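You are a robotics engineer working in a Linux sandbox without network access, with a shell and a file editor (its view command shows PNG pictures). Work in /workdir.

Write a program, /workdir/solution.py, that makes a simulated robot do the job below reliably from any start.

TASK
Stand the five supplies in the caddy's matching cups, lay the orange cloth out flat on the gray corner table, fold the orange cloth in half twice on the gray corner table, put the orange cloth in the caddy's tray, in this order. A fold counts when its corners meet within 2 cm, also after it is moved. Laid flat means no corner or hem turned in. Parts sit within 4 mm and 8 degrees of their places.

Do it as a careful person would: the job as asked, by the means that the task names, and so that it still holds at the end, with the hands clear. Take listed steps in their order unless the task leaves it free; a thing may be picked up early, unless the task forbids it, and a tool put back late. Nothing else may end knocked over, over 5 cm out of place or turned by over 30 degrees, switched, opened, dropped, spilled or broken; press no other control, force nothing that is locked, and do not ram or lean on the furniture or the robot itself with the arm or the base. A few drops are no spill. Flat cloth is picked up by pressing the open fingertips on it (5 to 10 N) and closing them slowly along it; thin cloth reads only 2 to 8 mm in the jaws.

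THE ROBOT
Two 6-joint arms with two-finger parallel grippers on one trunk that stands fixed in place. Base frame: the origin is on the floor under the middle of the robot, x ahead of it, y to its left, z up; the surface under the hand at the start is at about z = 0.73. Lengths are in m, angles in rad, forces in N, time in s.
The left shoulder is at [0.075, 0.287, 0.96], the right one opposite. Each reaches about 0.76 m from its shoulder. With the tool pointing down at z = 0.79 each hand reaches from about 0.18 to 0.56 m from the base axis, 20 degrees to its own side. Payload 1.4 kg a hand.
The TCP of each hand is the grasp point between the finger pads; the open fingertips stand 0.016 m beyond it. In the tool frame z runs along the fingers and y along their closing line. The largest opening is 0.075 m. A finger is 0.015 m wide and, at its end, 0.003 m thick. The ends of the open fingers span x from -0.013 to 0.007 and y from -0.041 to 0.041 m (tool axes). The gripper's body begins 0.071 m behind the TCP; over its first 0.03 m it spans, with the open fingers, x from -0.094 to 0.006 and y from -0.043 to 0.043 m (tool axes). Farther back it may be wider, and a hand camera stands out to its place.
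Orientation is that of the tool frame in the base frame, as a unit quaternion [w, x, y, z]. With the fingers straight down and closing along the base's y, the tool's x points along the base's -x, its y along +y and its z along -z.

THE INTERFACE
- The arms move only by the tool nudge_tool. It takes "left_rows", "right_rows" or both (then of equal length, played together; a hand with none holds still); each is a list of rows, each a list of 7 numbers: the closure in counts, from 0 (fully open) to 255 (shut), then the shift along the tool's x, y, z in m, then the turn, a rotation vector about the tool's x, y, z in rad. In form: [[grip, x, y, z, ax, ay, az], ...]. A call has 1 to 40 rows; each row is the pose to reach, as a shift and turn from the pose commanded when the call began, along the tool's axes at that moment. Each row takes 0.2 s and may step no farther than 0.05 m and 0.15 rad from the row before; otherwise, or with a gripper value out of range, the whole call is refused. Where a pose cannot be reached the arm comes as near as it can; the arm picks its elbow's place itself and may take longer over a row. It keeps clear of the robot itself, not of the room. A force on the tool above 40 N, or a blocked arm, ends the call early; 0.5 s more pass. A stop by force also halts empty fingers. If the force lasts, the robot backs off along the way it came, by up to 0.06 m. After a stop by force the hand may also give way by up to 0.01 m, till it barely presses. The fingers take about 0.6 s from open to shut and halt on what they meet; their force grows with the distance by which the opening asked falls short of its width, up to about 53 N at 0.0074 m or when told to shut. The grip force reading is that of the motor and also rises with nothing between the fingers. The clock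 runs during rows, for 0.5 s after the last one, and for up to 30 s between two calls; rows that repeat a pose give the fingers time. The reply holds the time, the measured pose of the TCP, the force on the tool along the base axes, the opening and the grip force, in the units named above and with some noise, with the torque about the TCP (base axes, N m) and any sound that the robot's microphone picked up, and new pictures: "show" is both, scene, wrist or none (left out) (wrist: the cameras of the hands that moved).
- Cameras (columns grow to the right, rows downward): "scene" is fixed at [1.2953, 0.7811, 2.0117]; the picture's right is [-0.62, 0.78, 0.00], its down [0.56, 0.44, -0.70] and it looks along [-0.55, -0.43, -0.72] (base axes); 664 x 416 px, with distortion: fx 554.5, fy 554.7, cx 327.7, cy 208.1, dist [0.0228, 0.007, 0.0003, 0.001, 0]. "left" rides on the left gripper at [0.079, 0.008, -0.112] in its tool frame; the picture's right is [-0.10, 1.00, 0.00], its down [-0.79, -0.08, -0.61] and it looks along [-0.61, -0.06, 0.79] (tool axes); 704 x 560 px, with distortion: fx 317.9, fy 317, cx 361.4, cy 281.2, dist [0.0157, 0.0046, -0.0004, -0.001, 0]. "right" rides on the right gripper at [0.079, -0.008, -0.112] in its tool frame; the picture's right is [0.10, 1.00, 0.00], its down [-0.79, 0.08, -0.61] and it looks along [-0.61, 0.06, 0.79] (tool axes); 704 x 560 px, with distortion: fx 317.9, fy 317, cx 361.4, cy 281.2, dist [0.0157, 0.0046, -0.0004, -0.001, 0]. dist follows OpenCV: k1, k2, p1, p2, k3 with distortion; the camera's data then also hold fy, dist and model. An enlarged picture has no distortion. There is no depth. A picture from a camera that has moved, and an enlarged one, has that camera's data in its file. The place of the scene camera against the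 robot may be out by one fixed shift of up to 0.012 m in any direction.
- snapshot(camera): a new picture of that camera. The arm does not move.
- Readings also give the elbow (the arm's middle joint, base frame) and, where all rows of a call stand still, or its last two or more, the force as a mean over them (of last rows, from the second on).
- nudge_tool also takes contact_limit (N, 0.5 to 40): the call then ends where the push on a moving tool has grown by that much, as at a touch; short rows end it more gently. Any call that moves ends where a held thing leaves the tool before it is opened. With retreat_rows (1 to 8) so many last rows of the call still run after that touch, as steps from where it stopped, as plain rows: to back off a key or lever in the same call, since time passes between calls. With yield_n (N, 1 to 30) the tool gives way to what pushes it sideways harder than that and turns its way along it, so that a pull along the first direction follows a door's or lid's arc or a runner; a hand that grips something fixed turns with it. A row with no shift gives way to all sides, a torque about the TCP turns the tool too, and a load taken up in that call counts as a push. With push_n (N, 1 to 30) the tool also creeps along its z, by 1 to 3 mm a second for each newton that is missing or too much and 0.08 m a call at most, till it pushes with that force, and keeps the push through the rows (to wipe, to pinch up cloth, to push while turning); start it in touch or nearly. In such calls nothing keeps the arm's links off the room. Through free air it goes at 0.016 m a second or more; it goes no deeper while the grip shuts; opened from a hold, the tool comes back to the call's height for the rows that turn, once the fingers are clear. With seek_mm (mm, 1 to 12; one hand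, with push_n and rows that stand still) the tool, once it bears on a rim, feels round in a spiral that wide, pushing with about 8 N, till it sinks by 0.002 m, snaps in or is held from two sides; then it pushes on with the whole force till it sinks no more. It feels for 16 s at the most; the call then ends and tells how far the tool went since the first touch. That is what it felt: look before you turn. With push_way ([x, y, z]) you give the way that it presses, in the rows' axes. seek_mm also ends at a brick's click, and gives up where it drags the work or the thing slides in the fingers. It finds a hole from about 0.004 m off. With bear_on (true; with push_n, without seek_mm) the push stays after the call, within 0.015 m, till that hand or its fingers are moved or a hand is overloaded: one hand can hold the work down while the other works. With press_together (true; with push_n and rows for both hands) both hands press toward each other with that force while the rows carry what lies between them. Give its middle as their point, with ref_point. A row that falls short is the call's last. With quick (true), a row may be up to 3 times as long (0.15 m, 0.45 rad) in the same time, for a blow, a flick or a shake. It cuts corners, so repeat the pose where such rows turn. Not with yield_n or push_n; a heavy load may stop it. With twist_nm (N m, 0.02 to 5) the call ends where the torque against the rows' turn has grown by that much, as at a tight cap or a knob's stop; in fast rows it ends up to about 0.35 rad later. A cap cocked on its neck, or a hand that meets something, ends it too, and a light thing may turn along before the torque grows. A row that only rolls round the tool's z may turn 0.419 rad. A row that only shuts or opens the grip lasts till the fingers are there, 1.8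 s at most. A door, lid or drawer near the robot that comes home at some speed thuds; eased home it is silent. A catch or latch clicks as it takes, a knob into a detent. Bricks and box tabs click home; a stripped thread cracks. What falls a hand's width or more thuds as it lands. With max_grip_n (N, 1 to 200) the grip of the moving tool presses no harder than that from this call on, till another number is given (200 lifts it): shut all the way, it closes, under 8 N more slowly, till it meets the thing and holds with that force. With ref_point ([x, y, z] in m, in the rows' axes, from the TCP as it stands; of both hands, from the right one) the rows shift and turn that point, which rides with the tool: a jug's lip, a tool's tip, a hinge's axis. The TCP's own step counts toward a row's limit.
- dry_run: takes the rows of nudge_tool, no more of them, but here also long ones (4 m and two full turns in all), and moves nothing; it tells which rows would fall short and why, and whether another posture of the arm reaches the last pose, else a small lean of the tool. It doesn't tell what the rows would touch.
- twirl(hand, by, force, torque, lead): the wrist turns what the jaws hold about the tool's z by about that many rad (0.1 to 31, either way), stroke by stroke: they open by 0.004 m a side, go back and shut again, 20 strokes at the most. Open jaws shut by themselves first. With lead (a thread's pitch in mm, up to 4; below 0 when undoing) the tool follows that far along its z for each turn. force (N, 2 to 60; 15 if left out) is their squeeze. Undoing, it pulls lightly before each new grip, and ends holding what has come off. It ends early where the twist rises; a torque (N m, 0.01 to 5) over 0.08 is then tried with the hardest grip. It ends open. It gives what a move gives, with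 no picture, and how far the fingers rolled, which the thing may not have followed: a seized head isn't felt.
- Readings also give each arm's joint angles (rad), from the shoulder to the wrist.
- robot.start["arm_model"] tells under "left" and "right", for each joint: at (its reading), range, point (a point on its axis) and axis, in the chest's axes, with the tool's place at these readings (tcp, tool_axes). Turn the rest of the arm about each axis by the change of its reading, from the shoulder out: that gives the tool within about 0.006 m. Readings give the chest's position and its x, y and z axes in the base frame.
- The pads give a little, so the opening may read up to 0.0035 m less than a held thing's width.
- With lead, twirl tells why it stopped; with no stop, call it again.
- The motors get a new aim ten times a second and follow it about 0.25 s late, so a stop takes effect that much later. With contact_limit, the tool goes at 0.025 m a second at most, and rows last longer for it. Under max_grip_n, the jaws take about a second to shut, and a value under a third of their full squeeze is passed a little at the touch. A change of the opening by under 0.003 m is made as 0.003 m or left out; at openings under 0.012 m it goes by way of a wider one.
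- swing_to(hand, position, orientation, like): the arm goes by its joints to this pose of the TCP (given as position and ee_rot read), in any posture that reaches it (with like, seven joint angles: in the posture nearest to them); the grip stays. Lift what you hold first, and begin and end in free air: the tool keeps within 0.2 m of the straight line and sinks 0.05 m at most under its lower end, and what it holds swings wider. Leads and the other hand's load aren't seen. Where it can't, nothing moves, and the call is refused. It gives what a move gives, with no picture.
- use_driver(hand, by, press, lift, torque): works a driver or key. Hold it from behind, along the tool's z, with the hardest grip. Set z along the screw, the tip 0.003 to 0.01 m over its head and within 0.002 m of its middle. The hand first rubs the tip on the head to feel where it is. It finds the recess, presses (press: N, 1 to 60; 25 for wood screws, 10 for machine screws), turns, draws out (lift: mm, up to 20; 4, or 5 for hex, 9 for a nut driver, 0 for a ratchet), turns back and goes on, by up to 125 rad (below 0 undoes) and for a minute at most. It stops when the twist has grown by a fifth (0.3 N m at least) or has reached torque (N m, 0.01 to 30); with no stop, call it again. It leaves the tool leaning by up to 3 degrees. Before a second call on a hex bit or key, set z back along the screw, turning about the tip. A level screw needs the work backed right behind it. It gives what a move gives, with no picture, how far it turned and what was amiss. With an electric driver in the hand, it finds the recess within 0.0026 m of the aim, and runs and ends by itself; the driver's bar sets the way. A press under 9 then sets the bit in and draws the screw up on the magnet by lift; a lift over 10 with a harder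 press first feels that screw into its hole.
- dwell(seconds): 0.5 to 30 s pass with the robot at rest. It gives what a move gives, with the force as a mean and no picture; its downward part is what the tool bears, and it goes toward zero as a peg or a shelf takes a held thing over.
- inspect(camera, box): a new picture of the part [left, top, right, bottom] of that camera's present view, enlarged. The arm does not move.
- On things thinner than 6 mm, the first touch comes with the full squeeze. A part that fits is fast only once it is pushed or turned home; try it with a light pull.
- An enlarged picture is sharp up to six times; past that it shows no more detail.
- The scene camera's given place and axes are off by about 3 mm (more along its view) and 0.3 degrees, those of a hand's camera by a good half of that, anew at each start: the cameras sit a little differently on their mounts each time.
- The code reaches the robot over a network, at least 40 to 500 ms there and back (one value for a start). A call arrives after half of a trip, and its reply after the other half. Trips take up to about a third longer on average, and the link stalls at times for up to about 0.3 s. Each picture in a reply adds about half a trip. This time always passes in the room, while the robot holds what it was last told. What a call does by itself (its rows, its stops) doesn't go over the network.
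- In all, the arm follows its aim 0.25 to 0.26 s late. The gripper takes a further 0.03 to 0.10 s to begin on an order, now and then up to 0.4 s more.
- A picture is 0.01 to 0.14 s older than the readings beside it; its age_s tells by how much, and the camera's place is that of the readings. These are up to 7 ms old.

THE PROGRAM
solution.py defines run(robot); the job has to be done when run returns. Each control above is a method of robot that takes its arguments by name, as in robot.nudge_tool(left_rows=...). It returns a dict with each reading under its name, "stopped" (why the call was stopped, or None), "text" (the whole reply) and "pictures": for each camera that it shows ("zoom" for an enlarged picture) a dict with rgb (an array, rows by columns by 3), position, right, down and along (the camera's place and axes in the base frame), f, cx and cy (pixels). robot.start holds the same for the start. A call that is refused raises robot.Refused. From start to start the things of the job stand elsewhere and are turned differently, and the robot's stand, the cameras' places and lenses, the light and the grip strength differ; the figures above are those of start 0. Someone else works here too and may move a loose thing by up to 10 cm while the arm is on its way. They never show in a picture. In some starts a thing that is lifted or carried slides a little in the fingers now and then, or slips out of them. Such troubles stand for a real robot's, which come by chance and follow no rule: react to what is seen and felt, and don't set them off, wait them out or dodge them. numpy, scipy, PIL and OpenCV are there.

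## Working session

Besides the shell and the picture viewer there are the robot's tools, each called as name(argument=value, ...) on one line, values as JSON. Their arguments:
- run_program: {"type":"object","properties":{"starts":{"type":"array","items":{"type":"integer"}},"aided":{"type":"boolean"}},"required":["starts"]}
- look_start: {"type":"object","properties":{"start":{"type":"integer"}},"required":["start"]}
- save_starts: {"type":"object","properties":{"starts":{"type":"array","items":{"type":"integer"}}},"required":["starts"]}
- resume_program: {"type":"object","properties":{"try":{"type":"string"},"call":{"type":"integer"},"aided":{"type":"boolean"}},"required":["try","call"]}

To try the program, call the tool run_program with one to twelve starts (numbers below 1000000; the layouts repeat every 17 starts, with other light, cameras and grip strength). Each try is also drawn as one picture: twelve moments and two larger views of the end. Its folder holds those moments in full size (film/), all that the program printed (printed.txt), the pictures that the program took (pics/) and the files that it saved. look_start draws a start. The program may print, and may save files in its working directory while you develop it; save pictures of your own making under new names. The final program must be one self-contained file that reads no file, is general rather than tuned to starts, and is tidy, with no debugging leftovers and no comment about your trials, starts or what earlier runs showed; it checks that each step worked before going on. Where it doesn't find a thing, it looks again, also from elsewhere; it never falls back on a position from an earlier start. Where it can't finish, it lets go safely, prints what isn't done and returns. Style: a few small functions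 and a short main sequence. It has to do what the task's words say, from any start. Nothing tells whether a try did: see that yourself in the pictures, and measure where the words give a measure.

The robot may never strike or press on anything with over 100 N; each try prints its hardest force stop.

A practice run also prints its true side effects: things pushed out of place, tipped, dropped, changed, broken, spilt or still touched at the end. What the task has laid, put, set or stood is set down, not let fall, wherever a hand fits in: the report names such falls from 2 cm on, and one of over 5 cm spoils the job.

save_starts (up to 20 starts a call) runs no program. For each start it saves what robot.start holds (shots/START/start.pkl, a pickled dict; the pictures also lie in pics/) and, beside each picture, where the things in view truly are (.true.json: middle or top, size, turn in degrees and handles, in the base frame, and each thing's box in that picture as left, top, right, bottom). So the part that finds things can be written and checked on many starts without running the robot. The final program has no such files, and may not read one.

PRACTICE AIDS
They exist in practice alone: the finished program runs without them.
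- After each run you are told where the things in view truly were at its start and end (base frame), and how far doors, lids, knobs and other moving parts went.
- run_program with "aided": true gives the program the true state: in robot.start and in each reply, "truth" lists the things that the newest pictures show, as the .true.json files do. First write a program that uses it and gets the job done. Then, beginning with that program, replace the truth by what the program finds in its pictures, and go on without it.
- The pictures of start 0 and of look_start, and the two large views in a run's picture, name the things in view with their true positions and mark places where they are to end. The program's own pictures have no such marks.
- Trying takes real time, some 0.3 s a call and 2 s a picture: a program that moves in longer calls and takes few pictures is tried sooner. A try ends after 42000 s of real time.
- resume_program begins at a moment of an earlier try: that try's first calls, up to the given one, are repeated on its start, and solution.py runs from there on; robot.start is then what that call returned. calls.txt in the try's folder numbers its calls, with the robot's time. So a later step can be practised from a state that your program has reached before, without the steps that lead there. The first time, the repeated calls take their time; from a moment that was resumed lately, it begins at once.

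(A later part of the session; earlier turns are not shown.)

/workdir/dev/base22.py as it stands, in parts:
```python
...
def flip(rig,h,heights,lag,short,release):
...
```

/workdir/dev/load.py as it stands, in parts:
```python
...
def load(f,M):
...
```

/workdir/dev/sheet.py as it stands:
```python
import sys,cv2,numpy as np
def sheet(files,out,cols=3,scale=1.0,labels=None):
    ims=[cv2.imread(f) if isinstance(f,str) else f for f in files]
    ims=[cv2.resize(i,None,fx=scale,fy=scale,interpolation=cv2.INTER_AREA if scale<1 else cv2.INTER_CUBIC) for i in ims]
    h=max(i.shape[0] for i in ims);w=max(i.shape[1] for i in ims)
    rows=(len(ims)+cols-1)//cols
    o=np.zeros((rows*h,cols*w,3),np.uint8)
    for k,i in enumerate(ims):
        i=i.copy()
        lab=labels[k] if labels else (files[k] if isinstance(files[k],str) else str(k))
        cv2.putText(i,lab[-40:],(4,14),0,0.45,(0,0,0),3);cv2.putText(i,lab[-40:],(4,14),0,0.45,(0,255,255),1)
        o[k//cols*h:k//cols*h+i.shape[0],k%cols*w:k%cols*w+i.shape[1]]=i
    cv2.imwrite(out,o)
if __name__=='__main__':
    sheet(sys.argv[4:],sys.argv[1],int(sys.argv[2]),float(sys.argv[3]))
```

```bash
cd /workdir; cat src/e_see.py src/f_cloth.py; ls runs/030_start144 runs/030_start54; cat dev/w5.py dev/z2.py; grep -E "down|up |seen" runs/030_start*/log.txt | cut -c1-200
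```

```text
# ---------------------------------------------------------------- seeing the cloth

CLOTH_CELL = .002


def orange_at(view, points):
    """Whether the view shows cloth at the points; it looks paler the more aslant it is seen."""
    return sample(view.colour('orange'), view.project(points)) > .1 + .45 * unit(view.eye - points)[..., 2]


class Outline:
    """The cloth as the views show it from above. Its corners go round from the near right one to the near left one."""

    def __init__(self, views, z=TABLE + .002):
        grid = plane(z, CLOTH_CELL, (.1, -.45), (.9, .8))
        seen = sum(sample(view.free, view.project(grid)) for view in views)
        orange = sum(orange_at(view, grid) * 1. for view in views) > .49 * np.maximum(seen, 1)
        _, labels, stats, _ = cv2.connectedComponentsWithStats(cv2.erode(np.uint8(orange), np.ones((5, 5))))
        mask = orange & (cv2.dilate(np.uint8(labels == 1 + np.argmax(np.r_[stats[1:, 4], 0])), np.ones((9, 9))) > 0)
        self.points, self.area = grid[mask], mask.sum() * CLOTH_CELL ** 2
        self.whole = self.area > .003 and (seen[cv2.dilate(np.uint8(mask), np.ones((5, 5))) > 0] > 0).all()
        if self.area > .003:
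            middle, _, angle = cv2.minAreaRect(np.float32(self.points[:, :2]))
            self.middle, self.yaw = level(middle, z), np.radians((angle + 45) % 90 - 45)
            self.corners = np.array([self.points[np.argmax(self.points @ way(self.yaw + k * np.pi / 4))] for k in (-3, -1, 1, 3)])
            depth = cv2.distanceTransform(np.uint8(mask), cv2.DIST_L2, 5) * CLOTH_CELL
            self.inner = grid[depth > min(.045, .7 * depth.max())]
            self.sides = norm(np.roll(self.corners, -1, 0) - self.corners)


def see_cloth(rig, point):
    """Looks down at the cloth with the left hand, from more places if need be, till all its outline has been seen."""
    arm, views = rig.left, []
    arm.opening = 0
    for swing, shift in (-.9, 0), (.3, 0), (-.6, -.15), (0, .1), (-1.2, 0), (0, -.3):
        aim = level(point, TABLE) + [0, shift, 0]
        heading = heading_of(aim - arm.shoulder)
        if visit(rig, arm, (look_at(aim, heading + swing * less, tilt, distance, .42)
                            for distance in (.45, .4) for less in (1, .6) for tilt in (.1, .3, -.1, .5, .7))):
            views.append(rig.look(arm))
            cloth = Outline(views)
            if cloth.whole:
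                return cloth
            if cloth.area > .003:
                point = cloth.points.mean(0) - [0, shift, 0]
    raise Failed('the cloth was not found')


def corner_in(view, near, outward):
    """The cloth's corner that points `outward` near the given point, as this view shows it; or None."""
    grid = level(near, 0) + plane(TABLE + .003, .001, (-.05, -.05), (.05, .05))
    points = grid[cv2.morphologyEx(np.uint8(orange_at(view, grid)), cv2.MORPH_OPEN, np.ones((3, 3))) > 0]
    if len(points) < 100:
        return None
    corner = points[np.argsort(points @ outward)[-4:]].mean(0)
    clear = sample(view.free, view.project(corner + .002 * outward)[None])[0] and abs(corner - near)[:2].max() < .047
    return corner if clear else None


# ---------------------------------------------------------------- handling the cloth

SIDE = .302
INSET = .012
FACING = .6


def fingertip(pose):
    return pose[0] + pose[1] @ [np.clip(-.05 * pose[1][2, 0] - .004, -.013, .005), 0, FINGERTIP]


def tip_at(point, axes, height=0.):
    """The pose that has the fingertips so far above this point of the table."""
    return level(point, TABLE + height) - fingertip((0, axes)), axes


def stance(room, arm, point, heading, tilt, height=0., twist=.45):
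    """The pose with the fingertips over the point that is clear and in reach, with as little more twist and tilt as may be."""
    options = itertools.product(np.arange(-8, 9) * .15, np.arange(0, .86 + 1.5 * height - tilt, .07))
    for swing, more in sorted(options, key=lambda option: abs(option[0]) + .8 * option[1]):
        pose = tip_at(point, hand_axes(heading + swing, tilt + more), height)
        x, _, z = pose[0] + pose[1] @ CAMERA
        if abs(swing) < twist + .01 and (x > .205 or z > .9) and room.gap(pose) > .008:
            if arm.reaches(raised(pose, .01)):
                return pose
    raise Failed('the cloth is out of reach')


def slide_path(rig, cloth, middle, yaw):
    """The left hand's poses that drag the cloth to this place, from a spot where friction also turns it aright."""
    arm, room, shift, spin = rig.left, Room(rig, FULL_OPENING), level(middle - cloth.middle, 0), yaw - cloth.yaw
    pull, offsets = turn(-spin / 2 * UP) @ unit(shift), cloth.inner - cloth.middle
    aside = np.clip(norm(cloth.points - cloth.middle).mean() ** 2 * spin / norm(shift), -.1, .1)
    for less, lead in (1, .07), (1, 0), (.6, 0), (.3, -.05), (0, .1):
        offset = offsets[np.argmin(abs(offsets @ np.cross(pull, UP) - less * aside) + .3 * abs(offsets @ pull - lead))]
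        heading, path = heading_of(cloth.middle + offset + shift / 2 - arm.shoulder) - spin / 2, []
        with contextlib.suppress(Failed):
            for share in np.linspace(0, 1.05, 5):
                chord = share * np.sinc(share * spin / 2 / np.pi) / np.sinc(spin / 2 / np.pi) * turn((share - 1) * spin / 2 * UP) @ shift
                path.append(stance(room, arm, cloth.middle + chord + turn(share * spin * UP) @ offset, heading + share * spin, 0))
            return path
    raise Failed('the cloth is out of reach')


def slide(rig, cloth, middle, yaw):
    """Drags the cloth to this place under the left hand's open fingertips."""
    arm, path = rig.left, slide_path(rig, cloth, middle, yaw)
    arm.opening = FULL_OPENING
    rig.move({arm: arm.route(raised(path[0], .02), TABLE + .12)})
    rig.settle({arm: raised(path[0], .006)}, .004, 2)
    rig.move({arm: path[:1]}, step=.004)
    pressing = dict(push_n=5, push_way=(-UP @ arm.pose[1]).tolist())
    rig.play({arm: [arm.reading] * 4}, **pressing)
    rig.move({arm: [raised(pose, fingertip(arm.pose)[2] - TABLE) for pose in path[1:]]}, step=.012, **pressing)
    rig.move({arm: [raised(arm.pose, .03), arm.leaned(raised(arm.pose, .1))]}, step=.02)


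class Hold:
    """Hands on a line across the cloth: in line if there is room for that, else leaning toward each other."""

    def __init__(self, rig, arms, spots, heading):
        self.rig, self.arms, self.room = rig, arms, Room(rig, .04)
        self.spots, self.heading, self.span = spots, heading, norm(spots[-1] - spots[0])
        self.styles = ((0, 0),) if len(arms) == 1 else ((0, .3), (0, .1)) if self.span > .2 else ((0, FACING), (np.pi, FACING))

    def poses(self, points, heading, height, twist):
        return [stance(self.room, arm, point, heading + back, tilt, height, twist)
                for arm, point, (back, tilt) in zip(self.arms, points, self.styles)]

    def carrying(self, middle, heading, height):
        half = max(self.span / 2 - .002, 0) * way(heading)
        return self.poses((middle - half, middle + half), heading, height, 1.2)

    def move(self, stops, **options):
        return self.rig.move(dict(zip(self.arms, map(list, zip(*stops)))), **options)

    def approach(self):
        """Brings the open hands near the spots, drawn back along the fingers."""
        self.axes = [axes for _, axes in self.poses(self.spots, self.heading, 0, .45)]
        for arm in self.arms:
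            arm.opening = .04
        near = [spot - .08 * axes[:, 2] for spot, axes in zip(self.spots, self.axes)]
        self.move([self.poses(near, self.heading, height, 1.2) for height in (.19, .07)], step=.04)

    def edges(self, lengths):
        """For each hand, the corners that it sees at these distances before and behind its spot."""
        ahead, found = way(self.heading - np.pi / 2), []
        for arm, spot, out in zip(self.arms, self.spots, (-way(self.heading), way(self.heading))):
            view = self.rig.look(arm)
            found.append([corner_in(view, spot + INSET * out + length * ahead, unit(out + np.sign(length) * ahead)) for length in lengths])
        return found

    def pinch(self, opening, force):
        """Presses the open fingertips on the spots, closes them slowly and lifts a little."""
        rig = self.rig
        above = lambda height: [tip_at(spot, axes, height) for spot, axes in zip(self.spots, self.axes)]
        for arm in self.arms:
            arm.opening = opening
        self.move([above(.025), above(.012)], step=.02)
        rig.settle(dict(zip(self.arms, above(.009))), .0025, 4)
        self.move([above(0)], step=.004)
        rig.press(self.arms, force)
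        rig.set_fingers(self.arms, 0, int(opening / .005), max_grip_n=200)
        rig.set_fingers(self.arms, 0, 2)
        rig.press(self.arms, -force)
        self.move([[tip_at(fingertip(arm.pose), axes, .03) for arm, axes in zip(self.arms, self.axes)]], step=.012)

    def lay(self, end, heading, onward, run_up, floor=0., length=.147):
        """Lifts the cloth till it hangs and trails it down, toward `onward`, so that the hands come to rest round `end`."""
        middle, start, hang = np.mean(self.spots, 0), end - (length + run_up) * onward, length + .033 + 5 * floor
        stops = [self.carrying(middle, self.heading, height) for height in (hang / 2, hang)]
        stops += [self.carrying(middle + share * (start - middle), self.heading + share * (heading - self.heading), hang)
                  for share in (.25, .5, .75, 1, 1)]
        down = [self.carrying(end - share * length * onward, heading, floor + .008 + share * (length - .02)) for share in (1, .57, .14, 0)]
        self.move(stops, step=.025)
        self.move(down, step=.015)
        self.rig.settle(dict(zip(self.arms, self.carrying(end, heading, floor + .005))), .004, 1)

    def release(self, shift):
        self.rig.set_fingers(self.arms, .025, 4)
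        poses = [(arm.pose[0] + shift, arm.pose[1]) for arm in self.arms]
        self.move([[arm.leaned(raised(pose, up)) for arm, pose in zip(self.arms, poses)] for up in (.004, .08)], step=.015)


def caddy_left(rig):
    origin, axes = rig.caddy
    return (origin + box((-PLATE[0], PLATE[0]), (-PLATE[1], PLATE[1]), [0]) @ axes.T)[:, 1].max()
runs/030_start144:
calls.txt
dry.txt
film
film.png
log.txt
pics
printed.txt
solution.py
trace.txt
views.pkl
z01_flat.jpg
z02_drawn.jpg
z03_fold1.jpg
z04_before.jpg
z05_up.jpg
z06_apex.jpg
z07_down.jpg
z08_fold2.jpg
z09_a0.jpg
z10_ain.jpg
z11_ashut.jpg
z12_ain.jpg
z13_ashut.jpg
z14_ahang.jpg
z15_aheld.jpg
z16_relaid.jpg
z17_b0.jpg
z18_bin.jpg
z19_bshut.jpg
z20_bin.jpg
z21_bshut.jpg
z22_bhang.jpg
z23_bheld.jpg
z24_tray.jpg

runs/030_start54:
calls.txt
dry.txt
film
film.png
log.txt
pics
printed.txt
solution.py
trace.txt
views.pkl
z01_flat.jpg
z02_drawn.jpg
z03_fold1.jpg
z04_before.jpg
z05_up.jpg
z06_apex.jpg
z07_down.jpg
z08_fold2.jpg
z09_a0.jpg
z10_ain.jpg
z11_ashut.jpg
z12_ain.jpg
z13_ashut.jpg
z14_ahang.jpg
z15_aheld.jpg
z16_relaid.jpg
z17_b0.jpg
z18_bin.jpg
z19_bshut.jpg
z20_bin.jpg
z21_bshut.jpg
z22_bhang.jpg
z23_bheld.jpg
z24_tray.jpg
import sys; sys.path[:0]=['dev']
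import prog as M; from prog import *; from load import *
# usage: cols x0,y0,x1,y1 run:index,index...
ims=[]; x0,y0,x1,y1=map(int,sys.argv[2].split(','))
for a in sys.argv[3:]:
    d,idx=a.split(':',1); es=load(f'runs/{d}/views.pkl',M); L=open(f'runs/{d}/log.txt').read().split('\n')
    for spec in idx.split(','):
        word,n,k=spec.split('/'); T=[float(l.split()[0]) for l in L if len(l.split())>1 and l.split()[1]==word][int(n)]; j=max(i for i,e in enumerate(es) if e['t']<=T+.5)+int(k); e=es[j]
        v=e['view']; im=v.rgb.copy(); t=next((t for t in e['truth'] or [] if t['name']=='orange cloth'),None)
        if t:
            for i,p in enumerate(v.project(np.array(t['own_corners']))): cv2.circle(im,tuple(np.clip(p,-999,2000).round().astype(int).tolist()),4,[(255,0,255),(0,255,0),(0,0,255),(0,255,255)][i],1)
        im=im[y0:y1,x0:x1].copy(); cv2.putText(im,f"{d[9:]} {v.arm.side[0]} {e['t']:.0f}",(3,14),0,.5,(255,255,0),1); ims.append(im)
n=int(sys.argv[1]); ims+=[ims[0]*0]*(-len(ims)%n); im=np.vstack([np.hstack(ims[i:i+n]) for i in range(0,len(ims),n)]); s=min(1.5,1400/im.shape[1])
cv2.imwrite('dev/s1.png',cv2.resize(im,None,fx=s,fy=s,interpolation=cv2.INTER_AREA)[...,::-1])
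import sys,glob; sys.path[:0]=['dev']
import prog as M; from prog import *; from load import *
# run word which(0/-1) offset : ortho views of the last look before the log line
ims=[]; run,word,n,off=sys.argv[1],sys.argv[2],int(sys.argv[3]),int(sys.argv[4])
for d in sorted(glob.glob(f'runs/{run}_start*'),key=lambda d:int(d.split('start')[1])):
    L=open(d+'/log.txt').read().split('\n'); T=[float(l.split()[0]) for l in L if len(l.split())>1 and l.split()[1]==word]
    if not T: continue
    es=load(d+'/views.pkl',M); j=max(i for i,e in enumerate(es) if e['t']<=T[n]+.5)+off; e=es[j]; v=e['view']; c=Outline([v]).middle
    g=level(c,0)+plane(TABLE+.002,.0012,(-.2,-.2),(.2,.2))[::-1,::-1]; im=cv2.remap(v.rgb,np.float32(v.project(g)),None,cv2.INTER_CUBIC).copy()
    t=next((t for t in e['truth'] or [] if t['name']=='orange cloth'),None)
    if t:
        for i,p in enumerate(np.array(t['own_corners'])): cv2.circle(im,tuple(((.2-(p-c)[[1,0]])/.0012).round().astype(int).tolist()),3,[(255,0,255),(0,255,0),(0,0,255),(0,255,255)][i],1)
    cv2.putText(im,f"{d[14:]} {e['t']:.0f}",(3,14),0,.5,(255,255,0),1); ims.append(im)
n=4; ims+=[ims[0]*0]*(-len(ims)%n); cv2.imwrite('dev/s1.png',np.vstack([np.hstack(ims[i:i+n]) for i in range(0,len(ims),n)])[...,::-1])
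runs/030_start0/log.txt:178  seen [1,0] [[-5,-5],[-12,-17]] width 162
runs/030_start0/log.txt:192 up [[-6,-3,-1],[-18,-19,-24]] span 118
runs/030_start0/log.txt:206 down [41,54] B [455,243] A [[-25,-11,12],[-115,-118,16]] B [[5,5],[-5,-4]]
runs/030_start108/log.txt:164  seen [0,-2] [[-4,-1],[-2,-4]] width 150
runs/030_start108/log.txt:181 up [[-7,5,3],[-7,4,2]] span 130
runs/030_start108/log.txt:194 down [38,54] B [444,298] A [[-19,-2,20],[-20,-3,18]] B [[-2,11],[4,-14]]
runs/030_start126/log.txt:195  seen [1,0] [[-2,6],[-10,-3]] width 155
runs/030_start126/log.txt:213 up [[-11,16,3],[-14,16,7]] span 119
runs/030_start126/log.txt:232 down [40,54] B [431,267] A [[-23,1,22],[-21,3,26]] B [[5,5],[-1,-3]]
runs/030_start144/log.txt:160  seen [-1,0] [[8,10],[1,4]] width 152
runs/030_start144/log.txt:174 up [[0,9,-5],[-1,10,3]] span 126
runs/030_start144/log.txt:189 down [41,54] B [454,253] A [[-14,1,18],[-8,2,24]] B [[13,0],[7,-10]]
runs/030_start18/log.txt:179  seen [-1,-2] [[-3,-24],[-5,-9]] width 138
runs/030_start18/log.txt:194 up [[-7,-8,0],[-10,-1,11]] span 108
runs/030_start18/log.txt:210 down [44,48] B [442,256] A [[-20,-21,15],[-15,-15,23]] B [[16,-3],[10,-10]]
runs/030_start180/log.txt:181  seen [4,0] [[2,3],[-6,-5]] width 149
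runs/030_start180/log.txt:198 up [[-5,2,-3],[-7,3,5]] span 120
runs/030_start180/log.txt:214 down [44,54] B [445,247] A [[-22,-6,18],[-16,-5,24]] B [[9,6],[5,-5]]
runs/030_start198/log.txt:166  seen [-1,-1] [[4,7],[-3,2]] width 151
runs/030_start198/log.txt:181 up [[-7,11,-1],[-10,12,7]] span 122
runs/030_start198/log.txt:195 down [44,59] B [440,240] A [[-15,1,21],[-10,1,28]] B [[17,2],[11,-7]]
runs/030_start36/log.txt:180  seen [-2,-3] [[6,8],[-1,3]] width 155
runs/030_start36/log.txt:195 up [[-3,8,-5],[-6,8,4]] span 127
runs/030_start36/log.txt:209 down [40,54] B [448,250] A [[-13,-2,16],[-8,-2,23]] B [[10,-1],[4,-8]]
runs/030_start54/log.txt:189  seen [1,-1] [[9,3],[1,0]] width 149
runs/030_start54/log.txt:206 up [[-4,2,1],[-6,5,10]] span 122
runs/030_start54/log.txt:220 down [41,54] B [452,243] A [[-24,-10,12],[-17,-7,20]] B [[11,-2],[3,-7]]
runs/030_start72/log.txt:194  seen [1,-2] [[-4,7],[-2,5]] width 145
runs/030_start72/log.txt:211 up [[-9,13,-2],[-6,11,4]] span 125
runs/030_start72/log.txt:229 down [31,54] B [437,318] A [[-22,2,20],[-16,1,22]] B [[8,23],[10,-26]]
runs/030_start90/log.txt:185  seen [0,-1] [[1,6],[-6,-9]] width 163
runs/030_start90/log.txt:199 up [[-8,13,0],[-7,10,8]] span 118
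runs/030_start90/log.txt:214 down [39,54] B [447,278] A [[-23,-1,18],[-15,-4,22]] B [[7,0],[6,-10]]
```

```bash
cd /workdir; python dev/sheet.py dev/s1.png 4 0.52 $(for s in 144 54 180; do for n in z05_up z07_down z08_fold2 z24_tray; do echo runs/030_start$s/$n.jpg; done; done) && python -c "
import cv2; print(cv2.imread('dev/s1.png').shape)"
```

```text
(648, 1380, 3)
```

View /workdir/dev/s1.png

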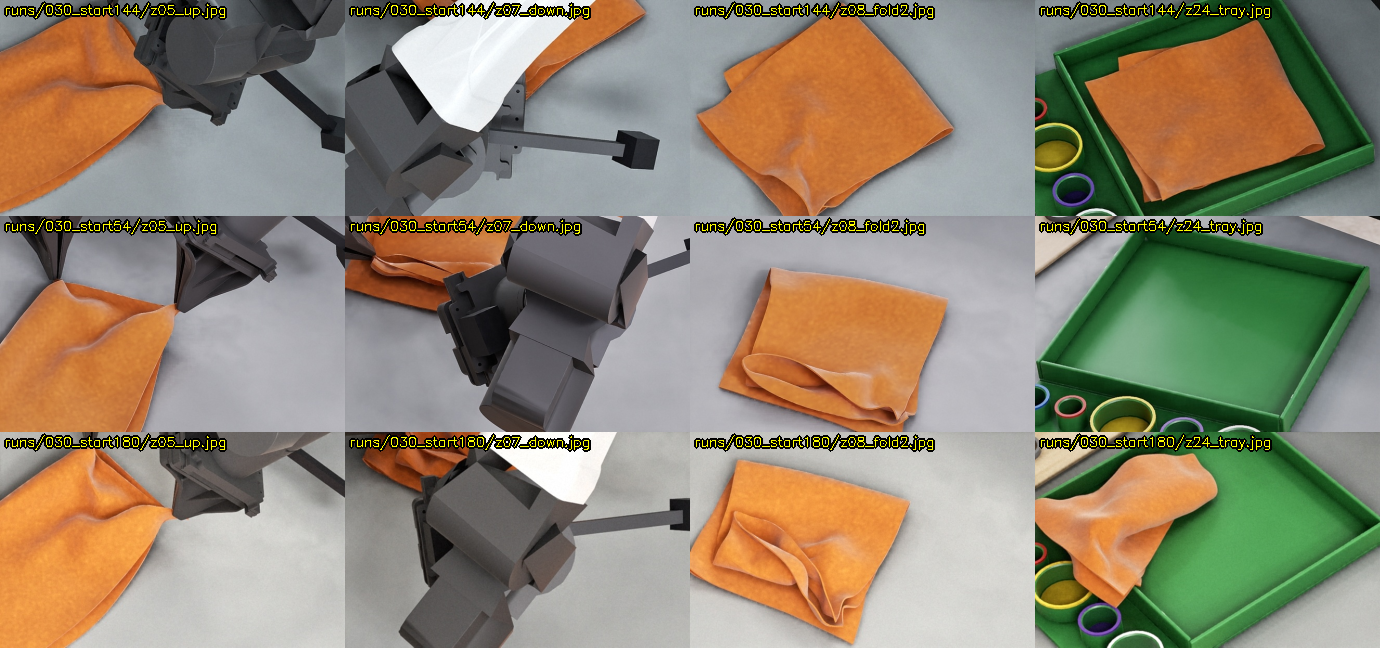

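```bash
cd /workdir; python dev/sheet.py dev/s1.png 3 0.7 runs/030_start144/z08_fold2.jpg runs/030_start144/z16_relaid.jpg runs/030_start144/z24_tray.jpg runs/030_start18/z08_fold2.jpg runs/030_start18/z16_relaid.jpg runs/030_start198/z08_fold2.jpg runs/030_start126/z08_fold2.jpg runs/030_start36/z08_fold2.jpg runs/030_start180/z16_relaid.jpg
```

```text
(no output)
```

View /workdir/dev/s1.png

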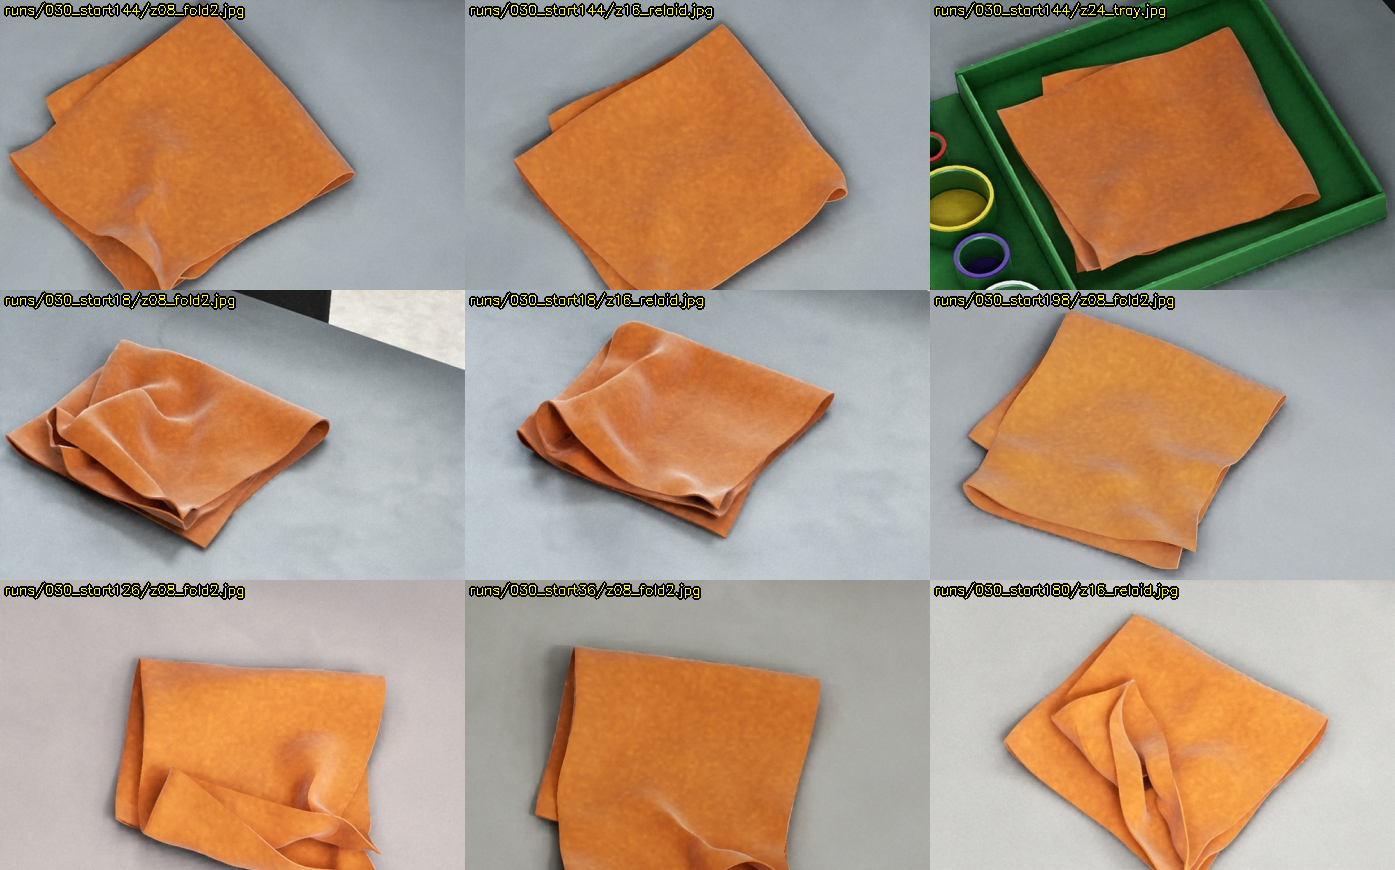

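```bash
cd /workdir
cat dev/bld.sh dev/state.py dev/x13.py dev/sim.py dev/load.py dev/mk.sh; sed -n 1,60p src/c_plan.py
```

```text
# usage: sh dev/bld.sh RUN_FOR_STATE EXPFILE
cd /workdir; sh dev/mk.sh; cat dev/prog.py dev/dbg.py dev/sup.py dev/base19.py dev/base20.py > solution.py; python dev/state.py $1 >> solution.py; cat $2 >> solution.py; python dev/lint.py solution.py
import sys,pickle,base64
f=open(f'/workdir/runs/{sys.argv[1]}/views.pkl','rb'); k=int(sys.argv[1].split('start')[1])
while 1:
    try: e=pickle.load(f)
    except EOFError: break
s=pickle.load(open(f'/workdir/shots/{k%17}/start.pkl','rb'))
print('STATE=%r'%base64.b64encode(pickle.dumps(dict(arm_model=s['arm_model'],state=e['state'].tolist(),cov=e['cov']))).decode())
import sys; sys.path.insert(0,'/workdir/dev')
from sim import *
from scipy.optimize import linprog
from scipy.spatial import ConvexHull
def depth(A,B):
    E=np.r_[ConvexHull(A).equations,ConvexHull(B).equations]; r=linprog([0,0,0,1],A_ub=np.c_[E[:,:3],-np.ones(len(E))],b_ub=-E[:,3],bounds=[(None,None)]*4); return 2*r.x[3]
for k in map(int,sys.argv[1:]):
    M,S=setup(k); G=[]; Z=.732; mv=M.mv
    def m(rig,paths,**kw):
        for i in range(len(list(paths.values())[0])):
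            mv(rig,{a:[p[i]] for a,p in paths.items()},**kw); a,b=[x.shapes() for x in rig.arms]
            if M.norm(rig.left.pose[0]-rig.right.pose[0])<.25: G.append((*min((round(1e3*depth(p,q)),i,j) for i,p in enumerate(a) for j,q in enumerate(b) if min(i,j)>1),round(S.r["t"])))
    M.mv=m
    def c(rig,name,c,rad=0):
        M.DBG['top']=0; return np.array([[.45,S.poly[:,1].max(),Z]]*4)
    M.corners=c; M.truth_now=lambda:S.poly*1; M.Fold.good=lambda s:True; M.run(S); L=open('log.txt').read().split('\n'); print(k%17,round(S.r['t']),L[-2].split()[1],S.short[:2],[g for g in G if g[0]<8],*[' '.join(l.split()[1:5]) for l in L if any(w in l for w in('spot','scoop',' hang ',' laid ',' low','tilts'))],[l for l in L if 'no ' in l or 'MOVE' in l],flush=True)
"""Kinematic stand-in for the robot: ideal moves, flat drawing of the cloth."""
import sys,os,pickle,numpy as np,cv2; sys.path.insert(0,'/workdir/dev')
from mock import Mock
from scipy.spatial.transform import Rotation as Ro
class Sim(Mock):
    def __init__(s,k,M):
        super().__init__(k); s.M=M; s.r={a:b for a,b in s.start.items() if a!='pictures'}; s.arms={d:M.Arm(d,s.start,np.zeros(12)) for d in('left','right')}
        s.mount={d:(s.start['pictures'][d],a.reading) for d,a in s.arms.items()}; s.poly=np.array(s.T['orange cloth']['own_corners']); s.poly[:,2]=.732; s.short=[]
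    def nudge_tool(s,show=None,**k):
        M=s.M; pics={}
        for d,a in s.arms.items():
            if d+'_rows' not in k: continue
            p,R=a.reading; rows=np.array(k[d+'_rows']); st=np.diff(np.r_[np.zeros((1,6)),rows[:,1:]],axis=0); assert len(rows)<=40 and M.norm(st[:,:3]).max()<.0501
            for row in rows:
                pose=p+R@row[1:4],R@M.turn(row[4:]); q=a.solve(pose,a.q,0)
                if q is None: s.short.append((d,pose[0].round(3).tolist(),round(s.r['t']))); q=a.solve(pose,None,0)
                if q is not None: a.q=q
            a.reading=pose; x,y,z,w=Ro.from_matrix(pose[1]).as_quat(); J=np.zeros(7); J[a.JOINTS]=a.q
            s.r.update({d+'_position':pose[0],d+'_ee_rot':[w,x,y,z],d+'_joint angles':J,d+'_width':max(.002,.075*(1-row[0]/255))}); a.read(s.r)
            if show:
                c,(p0,R0)=s.mount[d]; W=lambda pose:pose[1]@R0.T; pic=dict(c,position=pose[0]+W(pose)@(c['position']-p0),**{n:W(pose)@c[n] for n in('right','down','along')}); pic.pop('dist',0)
                t=a.pose; H,Wd=c['rgb'].shape[:2]; u,v=np.meshgrid(np.arange(Wd),np.arange(H)); ray=(pic['along']+((u-c['cx'])/c['f'])[...,None]*pic['right']+((v-c['cy'])/c['f'])[...,None]*pic['down'])@(W(t)@W(pose).T).T
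                e=t[0]+W(t)@(c['position']-p0); G=e+ray*((.732-e[2])/np.minimum(ray[...,2:],-.01)); sg=np.array([np.cross(b-a_,G-a_)[...,2] for a_,b in zip(s.poly,np.roll(s.poly,-1,0))])
                im=np.full((H,Wd,3),150,np.uint8); im[(sg>0).all(0)|(sg<0).all(0)]=(240,130,30); pic['rgb']=im; pics[d]=pic
        s.r['t']+=.5+.2*len(rows); return dict(s.r,stopped=None,text='',pictures=pics,truth=[])
    def snapshot(s,camera): return dict(truth=[dict(name='orange cloth',own_corners=s.poly,lies_open=1,top_z=.73)],pictures=s.start['pictures'])
    def inspect(s,**k): return dict(truth=s.snapshot(0)['truth'],pictures=dict(zoom=dict(rgb=np.zeros((4,4,3),np.uint8))))
def setup(k):
    os.makedirs(f'/tmp/sim_start{k}',exist_ok=True); os.chdir(f'/tmp/sim_start{k}'); os.system('rm -f *'); import importlib.util as I
    sp=I.spec_from_file_location('sol','/workdir/solution.py'); M=I.module_from_spec(sp); sp.loader.exec_module(M); S=Sim(k,M); M.dump=lambda *a,**k:0
    def begin(robot):
        rig=M.Rig(robot); g=S.T['green caddy']; rig.state[:3]=*g['centre'][:2],np.radians(g['yaw']); rig.set_fingers(rig.arms,0); M.park(rig,*rig.arms); return rig
    M.begin=begin; slide=M.slide; drape=M.drape
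    def t(rig,cloth,goal,yaw): slide(rig,cloth,goal,yaw); S.poly=M.level(goal,.732)+(S.poly-S.poly.mean(0))@M.turn((yaw-cloth.yaw)*M.UP).T
    def rect(r,l,v): S.poly=np.array([r,l,l+v,r+v]); S.poly[:,2]=.732
    def d(rig,cloth,*a):
        h=drape(rig,cloth,*a); mid=np.mean(h.ends,0); w=cloth.sides[1]/2; rect(mid+[-.14,-w,0],mid+[-.14,w,0],np.array([.145,0,0])); return h
    def fan(rig,name,c):
        M.log(name); o,a=rig.caddy
        return (o+a@[.065,-.095,0],M.unit(a@[1,-1,0])) if name in('tray','last') else (S.poly[0]*1,M.unit(np.array([-1.,-1,0])))
    M.fan=fan; M.slide=t; M.drape=d; M.Rig.press=lambda *a:None
    return M,S
if __name__=='__main__':
    for k in map(int,sys.argv[1:]):
        M,S=setup(k); M.run(S); L=open('log.txt').read().split('\n')[:-1]; print(k,k%17,L[-1].split()[1],'t',round(S.r['t']),'short',S.short[:1],len(S.short),[l[4:] for l in L if 'None' in l or 'no tray' in l],flush=True)
import pickle,glob,cv2,numpy as np
def load(f,M):
    out=[]
    with open(f,'rb') as h:
        while True:
            try: e=pickle.load(h)
            except EOFError: break
            a=M.Arm.__new__(M.Arm); a.__dict__=e['view']['arm']; v=M.View.__new__(M.View); v.__dict__=e['view']; v.arm=a; e['view']=v; out.append(e)
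            if 'jpg' in e: v.rgb=cv2.imdecode(e.pop('jpg'),1); v.whole=cv2.imdecode(e.pop('whole'),0); v.maps={}; v.free=v.without([]).free
            if 'whole' not in v.__dict__: v.whole=np.uint8(v.rgb.max(2)>0); v.hand=[v.pixels(p) for p in M.hand_parts(a.width)[:5]]
    return out
NAMES=dict(white='alcohol bottle',purple='glue stick',yellow='grease jar',red='needle tube',blue='oil bottle')
def truth(es):
    T={}
    for e in es: T.update({t['name']:t for t in e['truth'] or []})
    return T
#!/bin/bash
cd /workdir; cat src/[a-z]_*.py > dev/prog.py


# ---------------------------------------------------------------- planning the grips

def in_hand(pose, place):
    return np.r_[(place[:3] - pose[0]) @ pose[1], place[3:] @ pose[1]]


def in_room(pose, held):
    return np.r_[pose[0] + pose[1] @ held[:3], pose[1] @ held[3:]]


def holding(place, held, spin):
    """The hand's pose when a supply that sits at `held` in the tool frame is at `place`, spun so far about its axis."""
    axes = body_axes(place) @ turn(spin * UP) @ frame_of(held[3:], [0, 1, 0]).T
    return place[:3] - axes @ held[:3], axes


def holdings(place, held):
    """The ways to hold it there: all round if it stands, else from above."""
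    if place[5] > .9:
        return [holding(place, held, spin) for spin in np.arange(24) * np.pi / 12]
    return [min((holding(place, held, spin) for spin in (0, np.pi)), key=lambda pose: pose[1][2, 2])]


class Room:
    """What stands on the table, for a hand with the given opening to keep clear of."""

    def __init__(self, rig, opening, besides=None):
        (origin, axes), (x, y) = rig.caddy, PLATE
        corners = np.array([(-x, -y), (x, -y), (x, TRAY_END), (-x, TRAY_END), (-x, -y), (-x, CUP_ROW), (x, CUP_ROW)])
        walls = np.concatenate([np.linspace(corners[k], corners[k + 1], 30) for k in (0, 1, 2, 3, 5)])
        self.supplies = [s.surface(s.in_cup(rig.caddy) if s.done else s.place) for s in rig.supplies
                         if s is not besides and (s.done or s.place is not None)]
        self.points = np.concatenate([rig.soft, origin + np.c_[walls, np.full(len(walls), RIM - .004)] @ axes.T, *self.supplies])
        self.give = .02 * (np.arange(len(self.points)) < len(rig.soft))
        parts = hand_parts(opening)
        self.faces = [np.unique(ConvexHull(part).equations.round(5), axis=0) for part in parts]
        self.corners = np.concatenate(parts[2:])

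    def gap(self, pose):
        """The least gap between the hand and the table or anything on it."""
        p, axes = pose
        near = norm(self.points - p) < .25
        local = np.c_[(self.points[near] - p) @ axes, np.ones(near.sum())].T
        gaps = [((faces @ local).max(0) + self.give[near]).min(initial=1) for faces in self.faces]
        return min(*gaps, p[2] + (self.corners @ axes[2]).min() - TABLE - .008)


class Planner:
    """Chooses how the right hand takes one supply and where it sets it down, clear of everything else."""

    def __init__(self, rig, supply):
        self.rig, self.supply, self.opening = rig, supply, 2 * supply.radius + .016
        self.room, (origin, axes) = Room(rig, self.opening, supply), rig.caddy
        spots = origin + np.array([(0, -.035, 0), (-.04, -.045, 0), (.04, -.045, 0), (0, 0, 0), (0, -.07, 0)]) @ axes.T
        self.spots = [spot for spot in spots if all(norm((other - spot)[:, :2]).min() > .06 for other in self.room.supplies)]

    def cost(self, pose):
        p, axes = pose
```

```bash
cd /workdir; cat dev/base20.py | head -60; cat dev/exp20.py; ls runs/027*; grep -n "" runs/032_start144/calls.txt | sed -n '60,100p' | cut -c1-120; python - <<'E'
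import json,glob
for s in range(17):
    T={}
    for f in glob.glob(f'shots/{s}/pics/*.true.json'):
        d=json.load(open(f)); 
        for t in (d if isinstance(d,list) else d.get('things',d.get('truth',[]))): T[t['name']]=t
    print(s,[(n.split()[-1],[round(x,2) for x in t['centre'][:2]],t.get('yaw')) for n,t in T.items() if any(k in n for k in('caddy','board','table','cloth'))], [t.get('size') for n,t in T.items() if 'board' in n] if s==0 else '')
E
```

```text
def from_above(rig,arm,point,heading):
    visit(rig,arm,(look_at(point,heading,tilt,.27,.25) for tilt in(.05,.2,.35,.5,.65))); return rig.look(arm)
def jaws(heading,elev,roll): return hand_axes(heading,np.pi/2-elev)@turn(roll*UP)
def blade(point,axes,opening,height):
    return level(point,TABLE+height)-axes@[-.004,-np.sign(axes[2,1])*(opening/2+.003)*min(1,3*abs(axes[2,1])),FINGERTIP],axes
def nip(pose): return pose[0]+pose[1]@[-.004,0,FINGERTIP]
def fits(room,arm,pose,gap=.003):
    x,_,z=pose[0]+pose[1]@CAMERA
    return (x>.205 or z>.89) and room.gap(pose)>gap and arm.reaches(pose,.06)
def flat_pose(room,arm,point,height,heading,roll,opening=0,elev=D(42)):
    opts=sorted(itertools.product(np.arange(-8,9)*.08,np.arange(-2,8)*.06,(1,.9,.8,.65)),key=lambda o:abs(o[0])+1.2*abs(o[1])+2*(1-o[2]))
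    for sw,el,less in opts:
        pose=blade(point,jaws(heading+sw,elev+el,roll*less),opening,height)
        if fits(room,arm,pose): DBG['got']=[round(np.degrees(v)) for v in(heading+sw,elev+el,roll*less)]; return pose
    log('no flat pose',mm(point),mm(height),round(np.degrees(heading)),round(np.degrees(roll))); raise Failed('flat')
def mv(rig,stops,**k):
    st=rig.move({a:[s[i] for s in stops] for i,a in enumerate((rig.right,rig.left)) if stops[0][i] is not None},**k)
    if st: log('MOVE',st[:90])
def near_corner(rig,i,name,c):
    C=corners(rig,name,c,.13); P=C[[np.linalg.norm((p-c)[:2])<.05 for p in C]]; return P if len(P) else level(c,TABLE)[None]
class Edge:
    """left hand gathers the near left corner, right hand clamps the near right corner flat"""
    def __init__(s,rig,cloth,inset=(.018,.02),lift=.095,depth=.013,entry=.048,truth=True):
        s.rig=rig; R,L=rig.right,rig.left; C=cloth.corners; ex=unit(C[1]-C[0]+C[2]-C[3]); ey=np.cross(UP,ex); H=heading_of(ex); s.room=room=Room(rig,.03); s.H=H
        L.opening=0; e=corner_in(from_above(rig,L,C[3],H-D(50)),C[3],unit(ey-ex)); log(' left corner',e is not None and mm((e-C[3])[:2])); e=C[3] if e is None else e
        g=Grip(rig,(L,),[e+depth*(ex-ey)],H-D(60)); g.styles=[(0,.75)]; g.approach(); spot=g.spots[0]; s.axes=ax=g.axes[0]
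        L.opening=.056; mv(rig,[(None,tip_at(spot,ax,h)) for h in(.035,.016)],step=.02); rig.settle({L:tip_at(spot,ax,.012)},.0025,4); mv(rig,[(None,tip_at(spot,ax,0))],step=.004)
        rig.press([L],9); rig.set_fingers([L],0,1,max_grip_n=25); rig.press([L],-9); rig.set_fingers([L],0,2,max_grip_n=200); spot=fingertip(L.pose); log(' gather',m1(L.width),mm((spot-g.spots[0])[:2]))
        a=level(C[0],TABLE); A0=near_corner(rig,0,'corner',a) if truth else a[None]
        R.opening=.06; at=lambda x,y,h,hd,w:flat_pose(room,R,a+x*ex+y*ey,h,H+D(hd),-np.pi/2,w)
        up=tip_at(spot-.012*ey,ax,lift); rig.move({R:R.route(at(-.06,entry-.02,.05,25,.06),TABLE+.17)},step=.04); rig.look(R)
        mv(rig,[(None,tip_at(spot,ax,.03)),(None,up)],step=.012); rig.settle({R:at(-.055,entry-.02,.008,25,.06)},.003,3); rig.look(R); A=near_corner(rig,0,'lifted',a); log(' lifted',DBG['got'],'moved',mm(A.mean(0)-A0.mean(0)))
        mv(rig,[(at(inset[0],entry,.003,25,.06),None)],step=.012); rig.look(R); corners(rig,'entered',a,.13)
        mv(rig,[(at(inset[0],entry-.008,.003,30,.06),tip_at(spot,ax,.07)),(at(inset[0],inset[1]+.012,.003,40,.06),tip_at(spot+.003*ey,ax,.035))],step=.01); A=near_corner(rig,0,'lowered',a); log(' lowered moved',mm(A.mean(0)-A0.mean(0))); rig.look(R)
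        if truth: a=a+level(A.mean(0)-A0.mean(0),0)
        mv(rig,[(at(*inset,.003,60,.06),None)],step=.008); rig.play({R:R.readings_for([at(*inset,.003,60,w) for w in(.05,.04,.03,.02)])},.02)
        rig.settle({R:at(*inset,.003,60,.02)},.003,2); rig.look(R); corners(rig,'traced',a,.09)
        rig.set_fingers([R],0,4); p,axs=R.pose; mv(rig,[((p+.02*UP,axs),None)],step=.01); rig.look(R); A=near_corner(rig,0,'clamped',a)
        s.held=(A-nip(R.pose))@R.pose[1]; log(' clamped',DBG['got'],m1(R.width),'in hand',mm(s.held)); s.inset=inset
        s.r=a+inset[0]*ex+inset[1]*ey; s.l=level(spot,TABLE); s.gap=(s.l-s.r)@turn(H*UP)+[0,.002,0]; log(' span',mm(s.gap))
    def left_pose(s,point,height,yaw,pitch):
        L=s.rig.left; Z=turn(yaw*UP); ax=turn((yaw-s.H)*UP)@s.axes
        for less,sw in sorted(itertools.product(np.arange(1,-.01,-.05),(0,-.15,.15,-.3,.3,-.45,-.6,.45)),key=lambda o:1-o[0]+abs(o[1])):
            pose=tip_at(point,L.leaned(tip_at(point,turn(sw*UP)@turn(less*pitch*Z[:,1])@ax,height))[1],height)
            if fits(s.room,L,pose): DBG['gl']=round(np.degrees(turn_of(pose[1]@ax.T)@Z[:,1])); return pose
        log('no left pose',mm(point),mm(height)); raise Failed('left')
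    def both(s,point,height,yaw,heading,roll,pitch,sign=1):
        return flat_pose(s.room,s.rig.right,point,height,yaw+D(heading),D(roll)),s.left_pose(point+turn(yaw*UP)@(s.gap*[sign,1,0]),height+.003,yaw,D(pitch))
    def draw_out(s,way_out,rise=.004):
        rig=s.rig; R=rig.right; p,ax=R.pose; n=ax[:,1]*np.sign(ax[2,1])
        R.opening=.016; mv(rig,[((p+.007*n,ax),None)]*3); rig.look(R); p=R.pose[0]
        mv(rig,[((p+.02*way_out+rise*.3*UP,ax),None),((p+.036*way_out+rise*UP,ax),None)],step=.006); mv(rig,[(R.leaned((p+.045*way_out+.07*UP,ax)),None)],step=.02)
    def left_out(s,slip):
        rig=s.rig; L=rig.left; p,ax=L.pose; rig.set_fingers([L],.014,3)
        if np.any(slip): mv(rig,[(None,L.leaned((p+slip+.002*UP,ax)))],step=.005)
        rig.set_fingers([L],.03,2); p,ax=L.pose; mv(rig,[(None,L.leaned((p-.03*ax[:,2]+up*UP,ax))) for up in(.003,.06)],step=.015)
    def flip(s,short=0):
        rig=s.rig; R=rig.right; X=lambda x:np.array([x,s.r[1],TABLE]); at=lambda p,z,t:s.both(p,z,0,60+40*t,-90+180*t,65*t,1-2*t)
        mv(rig,[at(s.r,.08,.2),at(X(.29),.13,.3),at(X(.26),.15,.42),at(X(.26),.15,.42),at(X(.30),.135,.6)],step=.02)
        def target(name):
def run(robot):
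    DBG['cap']=300
    try:
        rig=resumed(robot); cloth=strip_right(rig); e=Edge(rig,cloth); c=e.flip(); show(rig,'fold2',c)
    except (TimeUp,Failed) as e: print('ended',repr(e))
calls.txt
film
film.png
log.txt
pics
printed.txt
solution.py
trace.txt
views.pkl
z01_corner.jpg
z02_lifted.jpg
z03_entered.jpg
z04_lowered.jpg
z05_traced.jpg
z06_clamped.jpg
z07_apex.jpg
z08_near.jpg
z09_down.jpg
z10_leftout.jpg
z11_left.jpg
z12_fold2.jpg
60:60 93.5 s nudge_tool
61:61 94.3 s nudge_tool
62:62 95.1 s nudge_tool
63:63 96.6 s nudge_tool
64:64 97.6 s nudge_tool
65:65 98.9 s nudge_tool
66:66 100.3 s nudge_tool
67:67 103.8 s nudge_tool
68:68 105.2 s nudge_tool
69:69 106.1 s nudge_tool
70:70 106.9 s nudge_tool
71:71 107.7 s nudge_tool
72:72 112.1 s nudge_tool
73:73 112.2 s inspect
74:74 112.9 s nudge_tool
75:75 113.8 s nudge_tool
76:76 118.0 s nudge_tool
77:77 118.8 s nudge_tool
78:78 120.0 s nudge_tool
79:79 122.0 s nudge_tool
80:80 123.6 s nudge_tool
81:81 127.8 s nudge_tool
82:82 127.8 s inspect
83:83 128.0 s dry_run
84:84 131.6 s nudge_tool
85:85 132.3 s nudge_tool
86:86 132.6 s dry_run
87:87 135.8 s nudge_tool
88:88 136.6 s nudge_tool
89:89 139.8 s nudge_tool
90:90 140.9 s nudge_tool
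91:91 141.8 s nudge_tool
92:92 143.2 s nudge_tool
93:93 149.0 s nudge_tool
94:94 149.7 s nudge_tool
95:95 151.5 s nudge_tool
96:96 151.6 s dry_run
97:97 156.8 s nudge_tool
98:98 157.5 s nudge_tool
99:99 157.8 s dry_run
100:100 160.8 s nudge_toolTraceback (most recent call last):
  File "<stdin>", line 7, in <module>
KeyError: 'centre'
```

```bash
cd /workdir; cat runs/027*/log.txt | cut -c1-200; sed -n '60,90p' dev/base20.py | grep -A8 "def resumed"; python dev/sheet.py dev/s1.png 3 0.7 runs/027*/z0[1-6]*.jpg; cat dev/mock.py | head -30
```

```text
153 strip sides [301,148,303,150] mid [516,195] yaw 4
157  left corner [-4,-6]
171  gather 3.4 [15,4]
184  lifted [29,42,-90] moved [3,-38,-2]
189  lowered moved [3,-38,-2]
200  clamped [64,42,-90] 0.0 in hand [[-8,39,-11]]
200  span [22,153,0]
216 down [100,42,90] 48 B [444,174] tip [-15,18,9] A [[-112,125,21],[-101,137,18]] B [[-2,-2],[-6,-3]]
223  B moved [-3,-3]
232 left A-B [-85,146,16] B moved [-5,-35]
232 fold2 =170 [[-33,79,16],[-51,68,20],[41,-74,3],[45,-72,1]] top 32
def resumed(robot):
    import base64
    d=pickle.loads(base64.b64decode(STATE)); r=robot.start; DBG['r']=r; robot.start=dict(r,arm_model=d['arm_model']); robot.start.pop('pictures',None)
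    rig=Rig(robot); rig.state[:]=d['state']; rig.cov=d['cov']
    for s in rig.supplies: s.done=True
    for a in rig.arms: a.opening=a.width
    return rig
import pickle,json,glob,numpy as np
from scipy.spatial.transform import Rotation as Ro
class Refused(Exception): pass
class Mock:
    Refused=Refused
    def __init__(s,k):
        s.start=pickle.load(open(f'/workdir/shots/{k%17}/start.pkl','rb')); s.T={}; s.dry=0
        for f in glob.glob(f'/workdir/shots/{k%17}/pics/*.true.json'): s.T.update({t['name']:t for t in json.load(open(f))['things']})
    def dry_run(s,**k): s.dry+=1; return dict(text='every row is in reach')
```

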